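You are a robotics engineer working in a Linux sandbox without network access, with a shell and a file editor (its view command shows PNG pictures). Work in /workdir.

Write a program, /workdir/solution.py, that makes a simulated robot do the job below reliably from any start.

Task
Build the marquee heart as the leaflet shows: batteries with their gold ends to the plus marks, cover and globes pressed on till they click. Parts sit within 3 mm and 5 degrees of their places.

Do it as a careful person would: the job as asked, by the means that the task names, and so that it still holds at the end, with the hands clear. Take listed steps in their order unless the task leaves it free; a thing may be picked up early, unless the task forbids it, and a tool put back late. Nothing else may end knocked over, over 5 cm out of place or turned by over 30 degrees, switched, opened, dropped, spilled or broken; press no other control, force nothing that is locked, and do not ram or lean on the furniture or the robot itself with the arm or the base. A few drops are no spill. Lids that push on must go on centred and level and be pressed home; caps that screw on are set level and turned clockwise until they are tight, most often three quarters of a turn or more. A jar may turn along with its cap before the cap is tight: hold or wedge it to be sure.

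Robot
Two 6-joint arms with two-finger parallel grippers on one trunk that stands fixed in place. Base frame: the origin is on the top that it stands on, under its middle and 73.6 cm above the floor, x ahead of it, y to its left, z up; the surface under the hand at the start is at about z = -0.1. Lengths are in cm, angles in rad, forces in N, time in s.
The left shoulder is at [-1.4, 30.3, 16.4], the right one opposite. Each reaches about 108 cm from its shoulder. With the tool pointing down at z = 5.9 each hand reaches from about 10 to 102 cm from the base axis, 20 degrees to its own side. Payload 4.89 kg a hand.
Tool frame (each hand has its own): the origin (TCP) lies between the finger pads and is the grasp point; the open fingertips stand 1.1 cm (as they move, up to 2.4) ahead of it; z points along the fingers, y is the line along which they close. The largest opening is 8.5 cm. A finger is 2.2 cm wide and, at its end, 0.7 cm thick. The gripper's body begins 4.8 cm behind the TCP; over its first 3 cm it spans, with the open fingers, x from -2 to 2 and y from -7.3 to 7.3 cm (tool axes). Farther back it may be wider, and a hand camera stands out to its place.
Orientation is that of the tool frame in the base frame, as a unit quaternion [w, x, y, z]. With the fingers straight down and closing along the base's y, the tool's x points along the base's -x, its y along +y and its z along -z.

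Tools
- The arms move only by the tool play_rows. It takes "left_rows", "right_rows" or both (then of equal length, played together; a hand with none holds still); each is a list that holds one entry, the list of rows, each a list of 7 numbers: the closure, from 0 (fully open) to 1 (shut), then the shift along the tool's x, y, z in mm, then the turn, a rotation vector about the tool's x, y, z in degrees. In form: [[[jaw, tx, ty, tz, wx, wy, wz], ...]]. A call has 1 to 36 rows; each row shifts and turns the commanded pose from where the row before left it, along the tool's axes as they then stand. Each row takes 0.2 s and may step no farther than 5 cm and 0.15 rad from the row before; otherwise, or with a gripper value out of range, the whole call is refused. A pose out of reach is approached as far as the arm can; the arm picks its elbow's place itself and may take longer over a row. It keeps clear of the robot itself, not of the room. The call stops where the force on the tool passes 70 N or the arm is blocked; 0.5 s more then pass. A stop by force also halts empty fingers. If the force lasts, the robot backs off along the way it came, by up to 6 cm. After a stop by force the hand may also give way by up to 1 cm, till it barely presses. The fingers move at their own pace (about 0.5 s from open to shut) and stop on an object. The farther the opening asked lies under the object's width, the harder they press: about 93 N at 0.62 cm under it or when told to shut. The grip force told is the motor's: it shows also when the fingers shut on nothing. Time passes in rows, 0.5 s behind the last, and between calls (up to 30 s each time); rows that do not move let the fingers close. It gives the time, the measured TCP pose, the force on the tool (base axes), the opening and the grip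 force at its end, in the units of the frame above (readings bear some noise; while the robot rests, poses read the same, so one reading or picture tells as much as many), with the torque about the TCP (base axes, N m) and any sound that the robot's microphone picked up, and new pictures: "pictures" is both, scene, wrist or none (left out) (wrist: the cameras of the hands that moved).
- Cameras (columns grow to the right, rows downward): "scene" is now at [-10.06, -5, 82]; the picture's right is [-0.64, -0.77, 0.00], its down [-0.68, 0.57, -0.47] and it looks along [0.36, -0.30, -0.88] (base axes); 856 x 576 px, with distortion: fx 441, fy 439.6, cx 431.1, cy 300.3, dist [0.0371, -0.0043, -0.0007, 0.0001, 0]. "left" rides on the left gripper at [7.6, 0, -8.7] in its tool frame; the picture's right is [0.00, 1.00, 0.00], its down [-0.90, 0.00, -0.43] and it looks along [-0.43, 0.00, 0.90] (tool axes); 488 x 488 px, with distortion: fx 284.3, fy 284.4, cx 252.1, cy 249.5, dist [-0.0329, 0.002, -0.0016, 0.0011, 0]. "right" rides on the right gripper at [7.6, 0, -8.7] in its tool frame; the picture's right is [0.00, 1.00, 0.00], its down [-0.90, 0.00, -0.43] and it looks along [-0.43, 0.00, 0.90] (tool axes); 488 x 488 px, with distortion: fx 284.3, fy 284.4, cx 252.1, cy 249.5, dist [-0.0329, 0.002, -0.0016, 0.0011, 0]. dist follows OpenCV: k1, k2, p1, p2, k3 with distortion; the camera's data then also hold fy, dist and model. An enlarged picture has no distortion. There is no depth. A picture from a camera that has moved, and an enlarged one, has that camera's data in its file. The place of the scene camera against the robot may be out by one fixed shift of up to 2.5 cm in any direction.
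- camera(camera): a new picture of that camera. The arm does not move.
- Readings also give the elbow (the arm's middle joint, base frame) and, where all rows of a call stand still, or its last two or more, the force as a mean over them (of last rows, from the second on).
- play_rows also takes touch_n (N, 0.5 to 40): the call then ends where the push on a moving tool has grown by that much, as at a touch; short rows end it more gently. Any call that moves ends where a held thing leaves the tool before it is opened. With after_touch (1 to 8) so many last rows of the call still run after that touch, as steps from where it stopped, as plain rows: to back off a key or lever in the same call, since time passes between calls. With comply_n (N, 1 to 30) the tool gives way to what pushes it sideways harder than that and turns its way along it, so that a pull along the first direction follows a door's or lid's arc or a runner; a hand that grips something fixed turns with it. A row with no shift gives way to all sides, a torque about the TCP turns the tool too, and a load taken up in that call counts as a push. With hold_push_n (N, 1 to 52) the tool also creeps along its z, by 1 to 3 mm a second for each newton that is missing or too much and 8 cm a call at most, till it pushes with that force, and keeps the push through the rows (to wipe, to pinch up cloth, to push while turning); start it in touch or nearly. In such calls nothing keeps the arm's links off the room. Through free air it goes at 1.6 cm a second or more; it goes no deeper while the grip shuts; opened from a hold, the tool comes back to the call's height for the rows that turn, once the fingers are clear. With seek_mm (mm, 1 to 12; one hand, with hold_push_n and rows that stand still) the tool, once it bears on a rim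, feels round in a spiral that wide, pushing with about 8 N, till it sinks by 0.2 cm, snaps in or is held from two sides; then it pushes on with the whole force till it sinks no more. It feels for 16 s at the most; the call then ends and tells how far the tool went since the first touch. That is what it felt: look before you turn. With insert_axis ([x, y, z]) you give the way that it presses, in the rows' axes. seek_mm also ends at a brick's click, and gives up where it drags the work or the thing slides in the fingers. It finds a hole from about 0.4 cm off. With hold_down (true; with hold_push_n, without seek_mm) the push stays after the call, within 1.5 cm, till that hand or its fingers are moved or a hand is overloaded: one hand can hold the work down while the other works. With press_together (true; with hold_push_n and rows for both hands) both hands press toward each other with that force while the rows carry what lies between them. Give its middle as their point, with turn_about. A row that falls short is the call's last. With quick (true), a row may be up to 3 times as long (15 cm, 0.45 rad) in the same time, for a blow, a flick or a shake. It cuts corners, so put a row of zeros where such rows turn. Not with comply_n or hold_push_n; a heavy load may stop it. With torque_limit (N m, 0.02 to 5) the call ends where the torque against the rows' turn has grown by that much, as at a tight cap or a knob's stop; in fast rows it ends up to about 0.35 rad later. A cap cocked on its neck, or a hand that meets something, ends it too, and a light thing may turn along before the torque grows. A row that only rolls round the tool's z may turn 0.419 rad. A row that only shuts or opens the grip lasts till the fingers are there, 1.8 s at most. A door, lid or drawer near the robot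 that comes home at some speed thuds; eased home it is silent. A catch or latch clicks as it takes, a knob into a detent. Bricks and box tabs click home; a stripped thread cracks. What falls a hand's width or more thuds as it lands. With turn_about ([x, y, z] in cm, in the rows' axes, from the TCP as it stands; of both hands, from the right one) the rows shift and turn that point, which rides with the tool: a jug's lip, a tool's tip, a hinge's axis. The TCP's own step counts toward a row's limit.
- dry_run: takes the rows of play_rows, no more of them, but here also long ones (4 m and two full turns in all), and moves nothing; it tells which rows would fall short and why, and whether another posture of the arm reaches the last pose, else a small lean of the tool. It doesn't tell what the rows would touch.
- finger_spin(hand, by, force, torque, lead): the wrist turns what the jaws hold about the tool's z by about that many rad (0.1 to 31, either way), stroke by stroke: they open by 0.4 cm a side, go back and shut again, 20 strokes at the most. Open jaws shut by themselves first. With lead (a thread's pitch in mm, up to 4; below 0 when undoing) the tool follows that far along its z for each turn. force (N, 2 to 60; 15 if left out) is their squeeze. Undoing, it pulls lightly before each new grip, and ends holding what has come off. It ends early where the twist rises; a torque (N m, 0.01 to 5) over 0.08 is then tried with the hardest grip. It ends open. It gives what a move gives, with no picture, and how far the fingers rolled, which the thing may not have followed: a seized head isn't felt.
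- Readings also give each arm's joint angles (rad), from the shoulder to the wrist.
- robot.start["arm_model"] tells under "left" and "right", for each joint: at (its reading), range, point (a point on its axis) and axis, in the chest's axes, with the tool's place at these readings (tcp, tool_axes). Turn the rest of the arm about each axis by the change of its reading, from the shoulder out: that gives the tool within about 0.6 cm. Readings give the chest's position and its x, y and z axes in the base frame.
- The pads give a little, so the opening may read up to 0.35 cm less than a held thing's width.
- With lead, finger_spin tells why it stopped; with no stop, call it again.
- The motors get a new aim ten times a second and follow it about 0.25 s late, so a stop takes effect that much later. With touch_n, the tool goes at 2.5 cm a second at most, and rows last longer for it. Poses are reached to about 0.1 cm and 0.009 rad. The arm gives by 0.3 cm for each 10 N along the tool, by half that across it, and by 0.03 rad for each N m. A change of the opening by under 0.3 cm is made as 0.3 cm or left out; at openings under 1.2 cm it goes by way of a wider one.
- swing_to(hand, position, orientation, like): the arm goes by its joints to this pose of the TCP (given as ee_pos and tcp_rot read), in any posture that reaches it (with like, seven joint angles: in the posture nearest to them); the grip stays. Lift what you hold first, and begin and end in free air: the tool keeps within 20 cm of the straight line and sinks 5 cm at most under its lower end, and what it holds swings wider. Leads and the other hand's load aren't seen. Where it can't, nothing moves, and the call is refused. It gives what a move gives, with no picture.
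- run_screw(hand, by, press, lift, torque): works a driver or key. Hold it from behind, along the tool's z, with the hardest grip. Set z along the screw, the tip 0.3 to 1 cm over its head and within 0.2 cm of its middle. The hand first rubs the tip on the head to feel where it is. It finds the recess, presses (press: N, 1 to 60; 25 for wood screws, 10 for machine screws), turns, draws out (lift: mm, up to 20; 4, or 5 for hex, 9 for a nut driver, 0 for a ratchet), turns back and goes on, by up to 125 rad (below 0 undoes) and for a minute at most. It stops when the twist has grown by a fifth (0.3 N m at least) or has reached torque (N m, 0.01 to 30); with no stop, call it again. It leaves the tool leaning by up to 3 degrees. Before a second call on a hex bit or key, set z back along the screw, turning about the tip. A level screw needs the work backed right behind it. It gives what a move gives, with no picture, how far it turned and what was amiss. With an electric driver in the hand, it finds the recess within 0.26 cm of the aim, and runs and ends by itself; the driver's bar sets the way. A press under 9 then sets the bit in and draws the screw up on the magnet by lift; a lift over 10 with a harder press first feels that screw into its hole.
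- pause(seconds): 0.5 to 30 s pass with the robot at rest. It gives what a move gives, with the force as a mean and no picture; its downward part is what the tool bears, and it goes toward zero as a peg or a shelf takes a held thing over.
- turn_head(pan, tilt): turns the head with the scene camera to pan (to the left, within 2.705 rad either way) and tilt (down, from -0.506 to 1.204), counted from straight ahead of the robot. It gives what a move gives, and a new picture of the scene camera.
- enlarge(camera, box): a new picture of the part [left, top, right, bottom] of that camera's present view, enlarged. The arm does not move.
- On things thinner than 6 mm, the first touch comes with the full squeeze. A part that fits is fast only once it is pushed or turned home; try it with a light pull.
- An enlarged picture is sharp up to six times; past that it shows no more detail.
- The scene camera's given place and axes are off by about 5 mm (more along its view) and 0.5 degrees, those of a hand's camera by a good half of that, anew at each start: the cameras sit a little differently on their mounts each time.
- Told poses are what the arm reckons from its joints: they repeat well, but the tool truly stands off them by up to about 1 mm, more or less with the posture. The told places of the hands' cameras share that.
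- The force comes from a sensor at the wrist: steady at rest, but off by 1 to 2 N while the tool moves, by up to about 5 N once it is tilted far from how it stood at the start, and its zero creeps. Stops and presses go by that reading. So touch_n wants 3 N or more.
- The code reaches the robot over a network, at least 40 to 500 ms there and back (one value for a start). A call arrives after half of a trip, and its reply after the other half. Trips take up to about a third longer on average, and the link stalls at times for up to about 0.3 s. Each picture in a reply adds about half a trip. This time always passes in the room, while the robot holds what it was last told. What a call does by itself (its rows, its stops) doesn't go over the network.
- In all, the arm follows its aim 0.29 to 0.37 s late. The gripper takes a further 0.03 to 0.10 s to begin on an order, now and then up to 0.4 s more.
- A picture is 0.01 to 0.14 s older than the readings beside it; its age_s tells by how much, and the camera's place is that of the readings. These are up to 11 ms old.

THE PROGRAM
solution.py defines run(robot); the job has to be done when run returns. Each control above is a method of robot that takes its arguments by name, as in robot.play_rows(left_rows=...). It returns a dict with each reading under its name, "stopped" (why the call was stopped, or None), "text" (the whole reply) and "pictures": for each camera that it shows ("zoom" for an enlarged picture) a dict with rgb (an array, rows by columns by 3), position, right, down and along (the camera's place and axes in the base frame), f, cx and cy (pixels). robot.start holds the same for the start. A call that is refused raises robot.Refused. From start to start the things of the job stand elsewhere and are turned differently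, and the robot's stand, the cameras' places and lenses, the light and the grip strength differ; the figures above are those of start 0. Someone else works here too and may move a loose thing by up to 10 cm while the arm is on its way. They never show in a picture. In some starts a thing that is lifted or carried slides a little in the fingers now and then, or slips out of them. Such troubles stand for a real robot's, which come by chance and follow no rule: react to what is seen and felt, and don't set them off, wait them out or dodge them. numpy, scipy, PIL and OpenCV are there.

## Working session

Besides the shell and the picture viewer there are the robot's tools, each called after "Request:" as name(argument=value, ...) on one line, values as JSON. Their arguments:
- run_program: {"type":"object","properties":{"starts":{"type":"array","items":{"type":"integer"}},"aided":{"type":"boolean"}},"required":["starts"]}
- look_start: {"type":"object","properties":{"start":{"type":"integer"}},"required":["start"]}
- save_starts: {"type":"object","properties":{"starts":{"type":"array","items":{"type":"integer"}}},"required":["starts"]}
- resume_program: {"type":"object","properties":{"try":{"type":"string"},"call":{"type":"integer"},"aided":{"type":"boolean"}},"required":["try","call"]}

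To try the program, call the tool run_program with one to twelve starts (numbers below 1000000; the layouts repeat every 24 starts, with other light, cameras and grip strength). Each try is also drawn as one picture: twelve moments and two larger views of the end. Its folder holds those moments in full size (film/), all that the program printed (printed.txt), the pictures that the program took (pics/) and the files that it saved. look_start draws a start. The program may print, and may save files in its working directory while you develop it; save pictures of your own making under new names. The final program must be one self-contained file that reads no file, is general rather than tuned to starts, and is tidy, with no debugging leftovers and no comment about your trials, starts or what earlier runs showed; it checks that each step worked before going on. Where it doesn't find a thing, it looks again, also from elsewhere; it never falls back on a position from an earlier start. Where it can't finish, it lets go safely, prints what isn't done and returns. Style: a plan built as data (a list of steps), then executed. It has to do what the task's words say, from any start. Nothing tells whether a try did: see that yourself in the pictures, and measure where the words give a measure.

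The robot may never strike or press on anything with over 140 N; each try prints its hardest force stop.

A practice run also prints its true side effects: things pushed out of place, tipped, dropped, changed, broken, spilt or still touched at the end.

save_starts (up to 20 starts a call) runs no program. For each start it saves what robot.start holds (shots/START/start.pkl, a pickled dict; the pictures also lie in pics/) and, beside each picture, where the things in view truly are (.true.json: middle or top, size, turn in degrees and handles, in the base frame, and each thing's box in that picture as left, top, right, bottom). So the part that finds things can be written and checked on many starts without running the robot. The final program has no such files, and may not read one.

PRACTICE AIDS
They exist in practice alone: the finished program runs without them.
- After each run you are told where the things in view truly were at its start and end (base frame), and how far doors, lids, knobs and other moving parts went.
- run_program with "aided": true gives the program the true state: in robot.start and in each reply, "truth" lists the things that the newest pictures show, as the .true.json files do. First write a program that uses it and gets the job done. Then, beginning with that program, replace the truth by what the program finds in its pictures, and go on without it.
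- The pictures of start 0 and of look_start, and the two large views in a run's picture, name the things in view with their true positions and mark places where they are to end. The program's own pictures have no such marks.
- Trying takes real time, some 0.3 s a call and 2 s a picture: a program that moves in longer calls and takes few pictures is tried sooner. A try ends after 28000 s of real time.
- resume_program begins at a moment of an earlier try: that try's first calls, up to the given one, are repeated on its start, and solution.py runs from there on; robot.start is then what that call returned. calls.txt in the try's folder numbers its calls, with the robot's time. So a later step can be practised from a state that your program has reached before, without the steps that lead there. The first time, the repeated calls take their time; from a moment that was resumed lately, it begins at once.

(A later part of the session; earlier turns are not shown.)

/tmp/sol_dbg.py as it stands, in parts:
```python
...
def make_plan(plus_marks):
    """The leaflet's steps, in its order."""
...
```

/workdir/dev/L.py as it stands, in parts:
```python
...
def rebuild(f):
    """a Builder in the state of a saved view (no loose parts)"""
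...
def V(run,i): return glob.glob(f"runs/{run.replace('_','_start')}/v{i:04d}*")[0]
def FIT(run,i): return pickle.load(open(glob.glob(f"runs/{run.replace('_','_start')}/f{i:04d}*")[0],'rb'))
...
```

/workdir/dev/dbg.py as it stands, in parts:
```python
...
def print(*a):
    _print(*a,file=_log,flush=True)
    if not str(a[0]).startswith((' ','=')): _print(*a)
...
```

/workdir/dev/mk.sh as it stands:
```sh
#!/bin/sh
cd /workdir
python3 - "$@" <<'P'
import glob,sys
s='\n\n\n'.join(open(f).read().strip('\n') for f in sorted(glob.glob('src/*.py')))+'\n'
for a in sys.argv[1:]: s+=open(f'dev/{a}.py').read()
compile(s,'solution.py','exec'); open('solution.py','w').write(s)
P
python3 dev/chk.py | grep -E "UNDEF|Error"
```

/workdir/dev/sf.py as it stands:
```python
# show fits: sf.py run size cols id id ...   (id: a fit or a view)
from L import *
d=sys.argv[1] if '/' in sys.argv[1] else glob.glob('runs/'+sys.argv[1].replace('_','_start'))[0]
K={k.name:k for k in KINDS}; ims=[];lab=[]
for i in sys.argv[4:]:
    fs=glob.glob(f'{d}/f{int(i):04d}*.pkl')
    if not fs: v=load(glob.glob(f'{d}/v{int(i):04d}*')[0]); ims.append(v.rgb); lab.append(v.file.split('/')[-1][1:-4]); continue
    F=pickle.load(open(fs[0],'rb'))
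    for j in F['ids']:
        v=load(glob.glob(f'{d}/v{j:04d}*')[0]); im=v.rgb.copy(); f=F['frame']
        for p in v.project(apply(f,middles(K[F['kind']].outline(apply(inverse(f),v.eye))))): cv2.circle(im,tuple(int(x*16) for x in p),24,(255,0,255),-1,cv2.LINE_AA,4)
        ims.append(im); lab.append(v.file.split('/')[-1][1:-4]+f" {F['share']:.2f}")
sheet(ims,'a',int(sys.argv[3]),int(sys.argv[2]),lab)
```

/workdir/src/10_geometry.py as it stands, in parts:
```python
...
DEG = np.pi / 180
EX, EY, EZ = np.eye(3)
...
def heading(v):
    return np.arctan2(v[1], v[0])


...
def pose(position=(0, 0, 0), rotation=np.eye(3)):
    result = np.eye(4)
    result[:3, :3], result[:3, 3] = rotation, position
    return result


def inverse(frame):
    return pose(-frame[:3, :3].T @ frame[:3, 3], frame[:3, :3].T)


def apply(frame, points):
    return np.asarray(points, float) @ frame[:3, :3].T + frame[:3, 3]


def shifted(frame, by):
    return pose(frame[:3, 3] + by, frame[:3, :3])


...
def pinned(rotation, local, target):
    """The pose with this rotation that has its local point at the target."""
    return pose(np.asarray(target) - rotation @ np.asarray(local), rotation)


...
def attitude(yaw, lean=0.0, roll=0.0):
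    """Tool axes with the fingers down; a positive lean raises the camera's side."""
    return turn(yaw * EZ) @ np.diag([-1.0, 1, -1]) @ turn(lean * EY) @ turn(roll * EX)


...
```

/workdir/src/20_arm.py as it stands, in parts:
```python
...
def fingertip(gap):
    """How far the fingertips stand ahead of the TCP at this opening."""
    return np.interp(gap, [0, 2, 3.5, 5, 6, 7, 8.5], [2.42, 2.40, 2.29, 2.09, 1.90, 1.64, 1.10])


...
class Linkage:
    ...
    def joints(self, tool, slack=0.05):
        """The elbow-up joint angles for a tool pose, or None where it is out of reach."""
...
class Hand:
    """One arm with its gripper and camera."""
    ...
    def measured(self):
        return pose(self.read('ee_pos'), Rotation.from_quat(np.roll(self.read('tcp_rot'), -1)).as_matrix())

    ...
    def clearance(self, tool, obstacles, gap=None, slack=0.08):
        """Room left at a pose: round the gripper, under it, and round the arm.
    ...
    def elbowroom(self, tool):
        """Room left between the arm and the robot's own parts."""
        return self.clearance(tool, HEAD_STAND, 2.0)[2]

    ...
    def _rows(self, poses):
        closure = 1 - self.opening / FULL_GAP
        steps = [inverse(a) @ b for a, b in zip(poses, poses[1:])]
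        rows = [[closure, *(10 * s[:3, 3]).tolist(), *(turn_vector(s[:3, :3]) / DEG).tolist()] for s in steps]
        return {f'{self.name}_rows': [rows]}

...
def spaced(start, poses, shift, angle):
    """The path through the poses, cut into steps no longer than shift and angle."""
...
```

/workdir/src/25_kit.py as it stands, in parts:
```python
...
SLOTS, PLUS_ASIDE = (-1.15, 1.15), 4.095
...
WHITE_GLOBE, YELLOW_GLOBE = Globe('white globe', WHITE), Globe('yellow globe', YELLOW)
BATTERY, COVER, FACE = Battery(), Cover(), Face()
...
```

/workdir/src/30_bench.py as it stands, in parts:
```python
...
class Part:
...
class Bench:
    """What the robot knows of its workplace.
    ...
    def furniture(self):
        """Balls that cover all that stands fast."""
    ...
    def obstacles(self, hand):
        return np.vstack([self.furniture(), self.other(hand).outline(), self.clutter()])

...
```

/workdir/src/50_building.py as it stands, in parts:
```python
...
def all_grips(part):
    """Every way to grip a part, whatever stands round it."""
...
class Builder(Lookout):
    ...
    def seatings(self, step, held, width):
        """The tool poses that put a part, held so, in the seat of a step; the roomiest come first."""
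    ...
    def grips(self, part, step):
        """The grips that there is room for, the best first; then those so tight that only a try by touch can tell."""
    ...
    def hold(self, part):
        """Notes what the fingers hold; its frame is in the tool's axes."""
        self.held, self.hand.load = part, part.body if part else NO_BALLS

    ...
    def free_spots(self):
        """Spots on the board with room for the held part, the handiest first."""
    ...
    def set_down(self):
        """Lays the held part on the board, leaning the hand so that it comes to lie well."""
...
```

```bash
cd /workdir; sed -n '/== battery 2/,$p' runs/026_start71/log.txt | grep -v "dry_run\|^   \[call" | sed 's/\["right joints allow.*//; s/ q \[.*F \[/ F [/' | cut -c1-200 | grep -v "^battery 2: the right arm" | head -30
```

```text
== battery 2 call 77 t 135 cpu 11
  81 study battery 0.87 at [-18.29  -8.1   -0.19] moved [ 0.02 -0.14 -0.01] 2.9deg tilt 90
  139 grip right yaw -19 lean 35 roll 0 w 5.01 open 7.67 cost 11.55
  140 pick battery 0.99 at [-18.3   -8.11  -0.2 ] moved [-0.02 -0.01 -0.  ] 0.1deg tilt 90
battery 2: the fingers did not close on the battery
  147 STOP from [ 13.68 -53.39   2.1 ] yaw -19 lean 35 roll 0 to [ 13.68 -53.39   2.1 ] yaw -19 lean 35 roll 0 1 now [ 14.08 -53.18   3.01] yaw -19 lean 35 roll 2 F [1.6 1.6 0. ] gap 0.59 
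freeing the hand: the right arm stopped short: out of reach
  150 STOP from [ 14.08 -53.18   3.01] yaw -19 lean 35 roll 2 to [ 14.08 -53.18  10.49] yaw -19 lean 35 roll 2 4 now [ 13.71 -53.14   9.57] yaw -19 lean 35 roll -0 F [ 1.4  1.2 -0.6] gap 0.59 
freeing the hand: the right arm stopped short: out of reach
  157 study battery 0.45 at [-18.48  -8.18  -0.08] moved [-0.2  -0.07  0.12] 5.1deg tilt 90
  157 study battery 0.43 at [-18.48  -7.66   0.02] moved [0.01 0.52 0.1 ] 0.9deg tilt 89
battery 2: no battery lies where one was seen
  166 study battery 0.96 at [-19.41  -5.28  -0.21] moved [ 0.02 -0.05 -0.54] 3.6deg tilt 90
  206 STOP from [ 24.48 -52.53  14.41] yaw -64 lean 25 roll -0 to [ 12.69 -52.79   6.53] yaw -79 lean 55 roll -0 8 now [ 15.23 -52.88   8.16] yaw -76 lean 49 roll -1 F [ 0.6  0.8 -1. ] gap 2.64 
  213 study battery 0.95 at [-19.41  -5.29  -0.25] moved [ 0.1   0.07 -0.58] 3.8deg tilt 90
  258 STOP from [ 23.51 -45.37  14.4 ] yaw -31 lean 25 roll -0 to [ 12.91 -51.44   6.48] yaw -57 lean 55 roll 0 8 now [ 17.57 -48.86   9.9 ] yaw -46 lean 42 roll -1 F [ 1.   1.2 -0.8] gap 3.76 
  265 study battery 0.93 at [-19.43  -5.29  -0.24] moved [ 0.11  0.01 -0.57] 3.8deg tilt 90
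  310 STOP from [ 24.47 -48.52  14.36] yaw -46 lean 25 roll -0 to [ 12.89 -51.43   6.49] yaw -57 lean 55 roll 0 8 now [ 16.48 -50.65   8.94] yaw -54 lean 46 roll -1 F [ 0.6  1.5 -0.6] gap 3.84 
  317 study battery 0.30 at [  2.26 -16.85   0.96] moved [-0.05  0.    0.23] 10.6deg tilt 99
  317 study battery 0.28 at [  2.74 -17.55   0.82] moved [ 0.48 -0.7  -0.14] 5.9deg tilt 94
battery 2: no battery lies where one was seen
  326 study battery 0.95 at [-19.4   -5.29  -0.22] moved [ 0.25  0.04 -0.55] 3.8deg tilt 90
  373 STOP from [ 24.44 -50.27  14.46] yaw -54 lean 25 roll 0 to [ 12.92 -51.44   6.52] yaw -57 lean 55 roll 0 4 now [ 17.73 -51.08   9.88] yaw -56 lean 42 roll -2 F [ 1.4  1.4 -0.7] gap 3.84 
  380 study battery 0.91 at [-19.4   -5.29  -0.19] moved [ 0.16 -0.   -0.52] 3.7deg tilt 90
  427 STOP from [ 24.53 -50.82  14.43] yaw -56 lean 25 roll 0 to [ 12.7  -52.81   6.54] yaw -79 lean 55 roll -0 5 now [ 16.97 -52.19   9.38] yaw -71 lean 44 roll -1 F [ 0.8  0.7 -1.2] gap 2.69 
  433 survey f[-3, 29] y[10, -41] y[18, -31] w[4, -36] w[-4, -38] w[-4, -33] y[3, -45] c[-16, -34] y[14, -11] b[-19, -5] b[-3, -2] w[-3, -17] y[13, -12] y[2, -19] leaflet [24.55 -0.98 12.81]
  436 study battery 0.42 at [-2.73 -1.54  1.86] moved [-0.07  0.03  0.72] 4.9deg tilt 94
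  436 study battery 0.72 at [-1.94 -1.56  1.57] moved [ 0.79 -0.02 -0.29] 3.3deg tilt 91
  441 grip right yaw -92 lean 19 roll 0 w 1.43 open 2.63 cost 1.69
  442 pick battery 0.78 at [-1.96 -1.58  1.58] moved [-0.02 -0.01  0.01] 0.2deg tilt 91
```

```bash
cd /workdir && cat > dev/u.py <<'E'
from L import *
def att(t): return f'yaw {(heading(t[:3,1])-np.pi/2)/DEG:.0f} lean {np.arcsin(t[2,0])/DEG:.0f} roll {np.arcsin(t[2,1])/DEG:.0f}'
B,v=rebuild(V('026_52',170)); F=FIT('026_52',170); held=inverse(v.tool)@F['frame']; plan=make_plan(B.bench.plus_marks); b=B.bench; h=B.hand
print(b.kit[:3,3],h.linkage.shoulder)
for sg in (1,-1):
  st=make_plan([np.array([x,sg*4.095,.42]) for x in SLOTS])[1]
  for seat in BATTERY.seatings(b.kit@st.seat,held)[:3]:
    t=seat@inverse(held); print(att(t),np.array(h.clearance(t,b.obstacles(h),1.84)),h.elbowroom(shifted(t,6*EZ)),h.linkage.joints(t,-1))
E
python3 dev/u.py; grep -v dry_run runs/026_start52/log.txt | sed -n '1,22p' | cut -c1-170
```

```text
[ 31.15 -46.65   0.15] [  6.   -42.    16.41]
yaw 86 lean 1 roll -0 [0.29 0.54 1.39] 5.508152091825037 [-0.69 -0.31  2.72  2.42  1.58 -2.2 ]
yaw 86 lean 1 roll 3 [0.27 0.44 2.89] 6.743568811845419 [-0.65 -0.26  2.68  2.37  1.61 -2.16]
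yaw 86 lean 1 roll -4 [ 0.29  0.44 -0.18] 4.174903239923323 [-0.74 -0.36  2.77  2.46  1.54 -2.24]
yaw -94 lean 1 roll -0 [0.29 0.54 1.5 ] 5.636129957308894 [-0.71 -0.32  2.72  2.4   1.56  0.92]
yaw -94 lean 1 roll 3 [ 0.29  0.44 -0.04] 4.329970492290078 [-0.76 -0.37  2.76  2.43  1.52  0.87]
yaw -94 lean 1 roll -4 [0.29 0.44 3.  ] 6.858804122800505 [-0.68 -0.27  2.68  2.35  1.6   0.96]
  5 find_shell shell 0.67 [ 30.95 -46.95   0.82] moved [ 0.12 -0.11  0.42] [ 0.15 -0.07 -0.35]
  10 calibrate shell 0.89 [ 31.19 -46.71   0.15] moved [ 0.24  0.24 -0.67] [-0.09  0.07 -0.09]
  38 survey f[-1, 34] y[13, 1] w[12, -19] y[8, -16] w[13, -51] w[8, -46]? y[14, -36] y[13, -27] y[3, -38] c[-13, -30] b[-3, -21] b[-16, -39] w[6, -24] w[-5, -15] leaflet 
== battery 1 call 38 t 58 cpu 9
  41 study battery 0.78 at [ -3.45 -21.41   0.67] moved [ 0.19  0.05 -0.07] 1.2deg tilt 89
  41 study battery 0.66 at [ -4.29 -21.67   0.71] moved [-0.84 -0.25  0.04] 0.8deg tilt 90
battery 1: no battery lies where one was seen
  49 study battery 0.97 at [-15.83 -38.58   0.72] moved [ 0.04  0.1  -0.04] 1.2deg tilt 90
  53 grip right yaw 51 lean -0 roll 0 w 1.43 open 2.63 cost 0.20
  54 pick battery 0.85 at [-15.85 -38.56   0.72] moved [-0.03  0.03  0.  ] 0.1deg tilt 90
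  60 check_grip battery 0.95 at [0.07 0.03 1.94] moved [0.07 0.03 0.  ] 0.0deg tilt 90
  63 check_grip battery 0.92 at [0.07 0.03 1.94] moved [ 0.    0.01 -0.  ] 0.1deg tilt 91
  64 insert yaw -93 lean 0 roll -4 gap 1.44
    touch True [0.   0.   0.62]
   [call 71 play_rows] ['heard: snap']
    press 0.62 0.61/6N(0,1) 0.55/11N(1,3) 0.55/16N(0,3) 0.30/14N(2,1) 0.03/16N(2,2) 0.03/0N(8,1)
  78 follow_shell shell 0.96 [ 31.15 -46.65   0.15] moved [-0.04  0.06  0.  ] [-0.   -0.    0.04]
  77 inspect battery 0.65 at [-1.14  0.03  1.48] moved [ 0.01 -0.02  0.02] 0.1deg tilt 90
== battery 2 call 81 t 120 cpu 13
  135 survey b[-2, -2]? w[-6, -15] w[3, -13]? b[1, 25]? y[12, 1] w[12, -19] y[13, -27] y[8, -16] b[-3, -21] w[6, -24] c[-13, -30] y[3, -38] c[-20, 10]? w[8, -46] w[13, -5
  139 study battery 0.84 at [ -3.42 -21.46   0.64] moved [-0.12  0.04 -0.1 ] 1.1deg tilt 90
  139 study battery 0.71 at [ -3.43 -21.46   0.65] moved [-0.01 -0.    0.01] 0.1deg tilt 90
```

```bash
cd /workdir && cat >> dev/L.py <<'E'
def att(t): return f'yaw {((heading(t[:3,1])+np.pi/2)%(2*np.pi)-np.pi)/DEG:.0f} lean {np.arcsin(t[2,0])/DEG:.0f} roll {np.arcsin(t[2,1])/DEG:.0f}'
E
cat > dev/u.py <<'E'
from L import *
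B,v=rebuild(V('026_51',500)); F=FIT('026_51',500); plan=make_plan(B.bench.plus_marks); b=B.bench; h=B.hand
print(b.kit[:3,3],h.name,h.linkage.shoulder,b.left.linkage.shoulder); st=plan[7]; print(st.name,apply(b.kit,st.seat[:3,3]),F['frame'][:3,3])
part=Part(WHITE_GLOBE,F['frame'],True); b.loose=[part]
for g in islice(B.grips(part,st),6): print(att(g.tool),round(g.width,2),round(g.cost,2),len(B.seatings(st,inverse(g.tool)@part.frame,g.width)))
for g in sorted(all_grips(part),key=lambda g:g.cost)[:4]: print(att(g.tool),round(g.cost,2),np.array(h.clearance(g.tool,b.furniture(),g.opening)),len(B.seatings(st,inverse(g.tool)@part.frame,g.width)))
E
python3 dev/u.py; grep -E "^==| grip |SET|insert" runs/026_start51/log.txt | sed -n '1,48p' | cut -c1-64 | sed 's/ roll.*cost/ c/; s/ t [0-9]* cpu.*//; s/ roll.*//' | tr '\n' ';'; python3 dev/sf.py 026_54 330 4 569 575 581
```

```text
[35.16  9.82  0.13] right [  5.98 -41.99  16.38] [ 5.98 42.01 16.38]
white globe 4 [40.5   0.55  5.55] [23.21 -0.38  1.12]
yaw 66 lean 35 roll 0 2.15 2.07 0
yaw 66 lean 35 roll 0 2.15 2.17 0
yaw 51 lean 18 roll 0 2.1 2.27 0
yaw 36 lean 18 roll 0 2.15 2.36 0
yaw 66 lean 18 roll 0 2.15 2.36 0
yaw 51 lean 18 roll 0 2.1 2.37 0
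yaw 51 lean 50 roll 0 0.71 [-0.54 -0.48 -0.67] 13
yaw 51 lean 45 roll 0 0.8 [-0.54  0.28  0.04] 12
yaw 51 lean 55 roll 0 0.8 [-0.58 -1.44 -1.96] 13
yaw 36 lean 50 roll 0 0.8 [-1.25 -0.48 -1.09] 0
== battery 1 call 34;  41 grip right yaw 91 lean -0 c 0.00;  51 insert yaw -89 lean -0;== battery 2 call 69;  76 grip right yaw -142 lean -18 c 0;  86 insert yaw -89 lean -19;== the cover call 122;  140 grip right yaw 117 lean -1 c 1.;  150 insert yaw 92 lean -1;== the face call 167;  189 grip left yaw 112 lean 5 c 0.07;  199 insert yaw 31 lean 0;== white globe 1 call 213;  220 grip left yaw 80 lean 35 c 2.03;  227 SET DOWN;  242 grip left yaw -112 lean 45 c 0.;  253 insert yaw -132 lean -44;== white globe 2 call 292;  299 grip left yaw -51 lean 50 c 0.7;  309 insert yaw 120 lean -39;== white globe 3 call 348;  363 grip right yaw 94 lean 50 c 0.7;  370 SET DOWN;  385 grip right yaw 43 lean 18 c 0.0;  395 insert yaw 29 lean -2;== white globe 4 call 455;  463 grip right yaw -106 lean 18 c 2;  470 SET DOWN;  484 grip right yaw 67 lean 35 c 2.0;  491 SET DOWN;  504 grip right yaw 66 lean 35 c 2.0;  511 SET DOWN;  524 grip right yaw 67 lean 35 c 2.0;  531 SET DOWN;  544 grip right yaw 66 lean 35 c 2.0;  551 SET DOWN;  564 grip right yaw 67 lean 35 c 2.0;  571 SET DOWN;  584 grip right yaw 67 lean 35 c 2.0;  591 SET DOWN;  604 grip right yaw 66 lean 35 c 2.0;  611 SET DOWN;  624 grip right yaw 67 lean 35 c 2.0;  631 SET DOWN;  644 grip right yaw 67 lean 35 c 2.0;  651 SET DOWN;  664 grip right yaw 67 lean 35 c 2.0;  671 SET DOWN;
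```

View /workdir/pics/a.png

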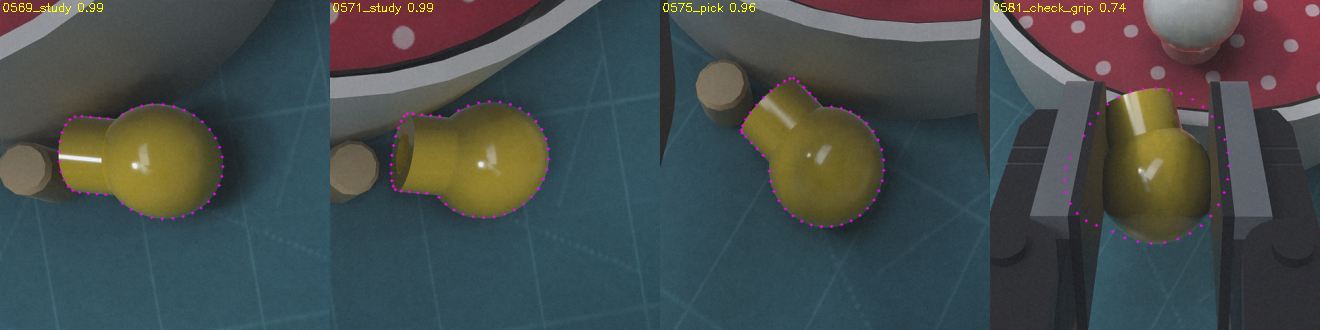

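```bash
cd /workdir && grep " survey " runs/026_start51/log.txt | cut -c1-260 | tail -2; sed -n '/^  491 SET/,/^  500/p' runs/026_start51/log.txt | cut -c1-150; cat > dev/u.py <<'E'
from L import *
B,v=rebuild(V('026_51',491)); F=FIT('026_51',491); plan=make_plan(B.bench.plus_marks); b=B.bench; h=B.hand
b.loose=[Part(WHITE_GLOBE,pose((x,y,1.1))) for x,y in [(36.4,-7.8),(34.3,-29.1),(44.5,-35.7),(42.7,-16.7),(38.9,-26.9),(41.6,-6.6)]]
B.hold(Part(WHITE_GLOBE,inverse(v.tool)@F['frame'],True)); h.reply['right_finger_gap']=2.05; h.opening=0
print(apply(inverse(b.kit),B.free_spots())[:,:2].round().tolist())
h.travel=lambda p:print('GO',apply(inverse(b.kit),p[-1][:3,3]),att(p[-1])); h.slide=lambda *a,**k:0; B.release=lambda p:0
r=B.rests
def rests(lean):
    L=list(r(lean)); print('lean',lean/DEG,len(L),[att(t) for t in L[:6]]); return L
B.rests=rests
B.set_down()
for l in (56,35): rests(l*DEG)
E
python3 dev/u.py
```

```text
  34 survey f[2, 36] b[12, -18] w[12, -32] w[7, -27] y[4, -37] y[8, -45] b[-12, -38] y[-1, -39] c[-19, -26] w[-3, -22] w[-3, -16] w[-2, -35] y[1, -17] y[6, -16] leaflet [23.88  0.08 12.98]
  132 survey f[3, 36] y[8, -45] w[12, -32] y[1, -17] y[6, -17] c[-24, -20] c[-22, -57]? w[-3, -15] w[-2, -35] w[7, -26] w[-3, -22] y[-2, -39] y[3, -37] leaflet [23.98 -0.15 12.98]
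  491 SET DOWN
  500 study white globe 1.00 at [-12.11 -10.     1.  ] moved [-0.   -0.    0.02] 5.0deg tilt 91
[[-12.0, -10.0], [-12.0, -13.0], [-8.0, -13.0], [-4.0, -28.0], [-4.0, -25.0], [-4.0, -31.0], [-8.0, -28.0], [4.0, -31.0], [-8.0, -31.0], [-4.0, -16.0]]
lean 34.0 80 ['yaw 67 lean 34 roll -0', 'yaw 157 lean 34 roll -0', 'yaw -53 lean 34 roll -0', 'yaw -83 lean 34 roll -0', 'yaw -143 lean 34 roll -0', 'yaw -113 lean 34 roll -0']
GO [-11.82  -9.5    6.23] yaw 67 lean 34 roll -0
lean 56.0 0 []
lean 35.0 59 ['yaw -54 lean 35 roll -0', 'yaw -84 lean 35 roll -0', 'yaw 31 lean 35 roll -0', 'yaw -59 lean 35 roll -0', 'yaw -89 lean 35 roll -0', 'yaw 43 lean 35 roll -0']
```

```bash
cd /workdir && python3 dev/sf.py 026_52 300 4 41 139; grep -h -B3 "lies where" runs/026_start5[01]/log.txt | cut -c1-140
```

```text
  469 SET DOWN
  478 study yellow globe 0.32 at [  6.18 -14.22   0.91] moved [0.03 0.04 0.12] 21.6deg tilt 113
  478 study yellow globe 0.30 at [  6.12 -13.67   1.2 ] moved [-0.07  0.54  0.29] 74.2deg tilt 60
yellow globe 1: no yellow globe lies where one was seen
--
== the cover call 122 t 175 cpu 18
  125 study cover 0.54 at [-19.13 -25.38   0.53] moved [0.06 0.07 0.47] 9.1deg tilt 9
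  125 study cover 0.56 at [-19.13 -25.37   0.59] moved [0.   0.02 0.06] 0.1deg tilt 9
the cover: no cover lies where one was seen
```

View /workdir/pics/a.png

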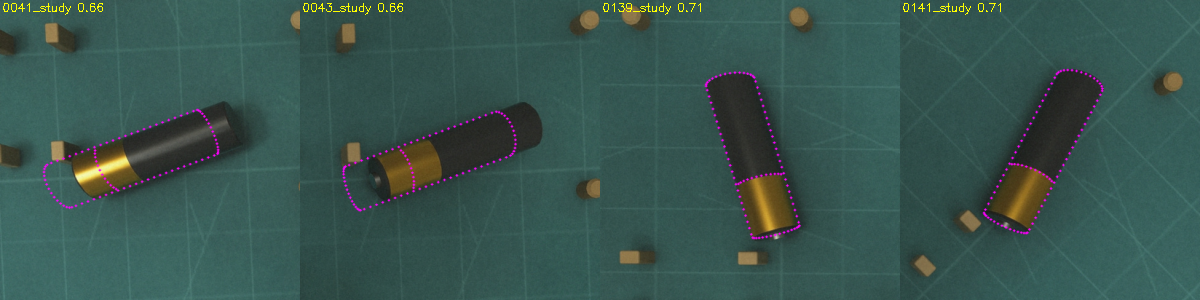

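```bash
cd /workdir && cat > dev/e_plate.py <<'E'

def run(robot):
    import re
    b=Bench.__new__(Bench); h=Hand.__new__(Hand); h.robot=robot; h.name='right'; h.reply=robot.start; h.aim=h.measured()
    def ok(tool,gap):
        h.opening=gap
        path=spaced(h.aim,[shifted(tool,6*EZ),tool],50.,1.)
        return 'in reach' in robot.dry_run(**h._rows([h.aim,*path]))['text']
    def lowest(x,y,yaw,lean,gap):
        def T(z): return pinned(attitude(yaw*DEG,lean*DEG),(-1.1*np.sign(lean),0,fingertip(gap)),(x,y,z))
        lo,hi=-1.2,2.0
        if ok(T(lo),gap): return 'free'
        if not ok(T(hi),gap): return 'no'
        for _ in range(4):
            m=(lo+hi)/2
            if ok(T(m),gap): hi=m
            else: lo=m
        return round(hi,1)
    for x,yaw,lean,gap in ((13.2,-87,35,1.43),(13.2,-87,35,0),(13.2,-87,45,1.43),(13.2,-87,18,1.43)):
        print(x,yaw,lean,gap,[(y,lowest(x,y,yaw,lean,gap)) for y in (-50.5,-51.5,-52.2,-52.6,-53,-53.5,-54,-55)])
    for yaw,lean,gap in ((0,35,1.43),):
        print(yaw,lean,gap,[(x,lowest(x,-48,yaw,lean,gap)) for x in (15,15.8,16.3,16.7,17.1,17.6,18.2)])
E
sh dev/mk.sh e_plate; sed -n '82,85p' runs/026_start71/calls.txt | cut -c1-100
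```

```text
82 144.1 s play_rows
83 144.5 s enlarge
84 147.3 s dry_run
85 147.9 s dry_run
```

Request:
resume_program(try="026_start71", call=82)

```text
start 71: the program ran to its end; ended at 173 s after 67 calls; force stops 0; side effects: none; picture: runs/027_start71/film.png
truly, at the start (base frame, cm): heart face middle [29.6, -16.8, 2.4], turned -143.0 degrees; battery middle [40.5, -63.0, 1.1], turned -94.0 degrees; battery cover middle [14.0, -79.2, 0.9], turned 117.0 degrees; bulb globe middle [25.8, -84.1, 1.4], turned -143.0 degrees; bulb globe middle [44.7, -57.4, 1.4], turned -149.0 degrees; bulb globe middle [28.9, -61.9, 1.4], turned 163.0 degrees; bulb globe middle [48.5, -77.3, 0.7], turned -171.0 degrees; bulb globe middle [37.1, -67.8, 1.4], turned -90.0 degrees; bulb globe middle [33.4, -90.8, 0.5], turned -85.0 degrees; bulb globe middle [33.8, -82.0, 1.4], turned -157.0 degrees; bulb globe middle [40.7, -87.0, 1.4], turned -22.0 degrees; bulb globe middle [25.8, -78.8, 1.4], turned -175.0 degrees; bulb globe middle [34.2, -62.5, 1.4], turned -147.0 degrees
truly, at the end (base frame, cm): heart face middle [29.6, -16.8, 2.4], turned -143.0 degrees; battery middle [13.2, -53.2, 0.2], turned 93.0 degrees; battery middle [30.6, -45.9, 2.0], turned -92.0 degrees; bulb globe middle [29.0, -61.6, 1.4], turned 73.0 degrees; bulb globe middle [40.8, -86.8, 1.4], turned 68.0 degrees; bulb globe middle [25.8, -78.5, 1.4], turned 95.0 degrees; bulb globe middle [34.3, -62.7, 1.4], turned -57.0 degrees; heart shell middle [31.1, -45.9, 2.8], turned -93.0 degrees; project board middle [30.8, -45.9, 0.5], turned -93.0 degrees; marquee heart leaflet middle [58.2, -47.9, 12.7], turned -92.0 degrees; blue shorts middle [12.5, 17.0, 2.7],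 its own corners (two of the hem, then the upper outer ends) [[8.1, 18.5, -0.4], [8.7, 5.8, -0.4], [19.6, 4.8, 0.1], [22.6, 17.8, -0.2]], the middle of its top edge [14.7, 9.1, -0.4], 19% lying open
13.2 -87 35 1.43 [(-50.5, 'no'), (-51.5, 'no'), (-52.2, 'no'), (-52.6, 'no'), (-53, 'no'), (-53.5, 'no'), (-54, 'free'), (-55, 'free')]
13.2 -87 35 0 [(-50.5, 'no'), (-51.5, 'no'), (-52.2, 'no'), (-52.6, 'no'), (-53, 'no'), (-53.5, 'no'), (-54, 'free'), (-55, 'free')]
13.2 -87 45 1.43 [(-50.5, 'no'), (-51.5, 'no'), (-52.2, 'no'), (-52.6, 'free'), (-53, 'free'), (-53.5, 'free'), (-54, 'free'), (-55, 'free')]
13.2 -87 18 1.43 [(-50.5, 'no'), (-51.5, 'no'), (-52.2, 'no'), (-52.6, 'no'), (-53, 'no'), (-53.5, 'no'), (-54, 'no'), (-55, 'no')]
0 35 1.43 [(15, 'no'), (15.8, 'no'), (16.3, 'no'), (16.7, 'no'), (17.1, 'no'), (17.6, 'free'), (18.2, 'free')]
```

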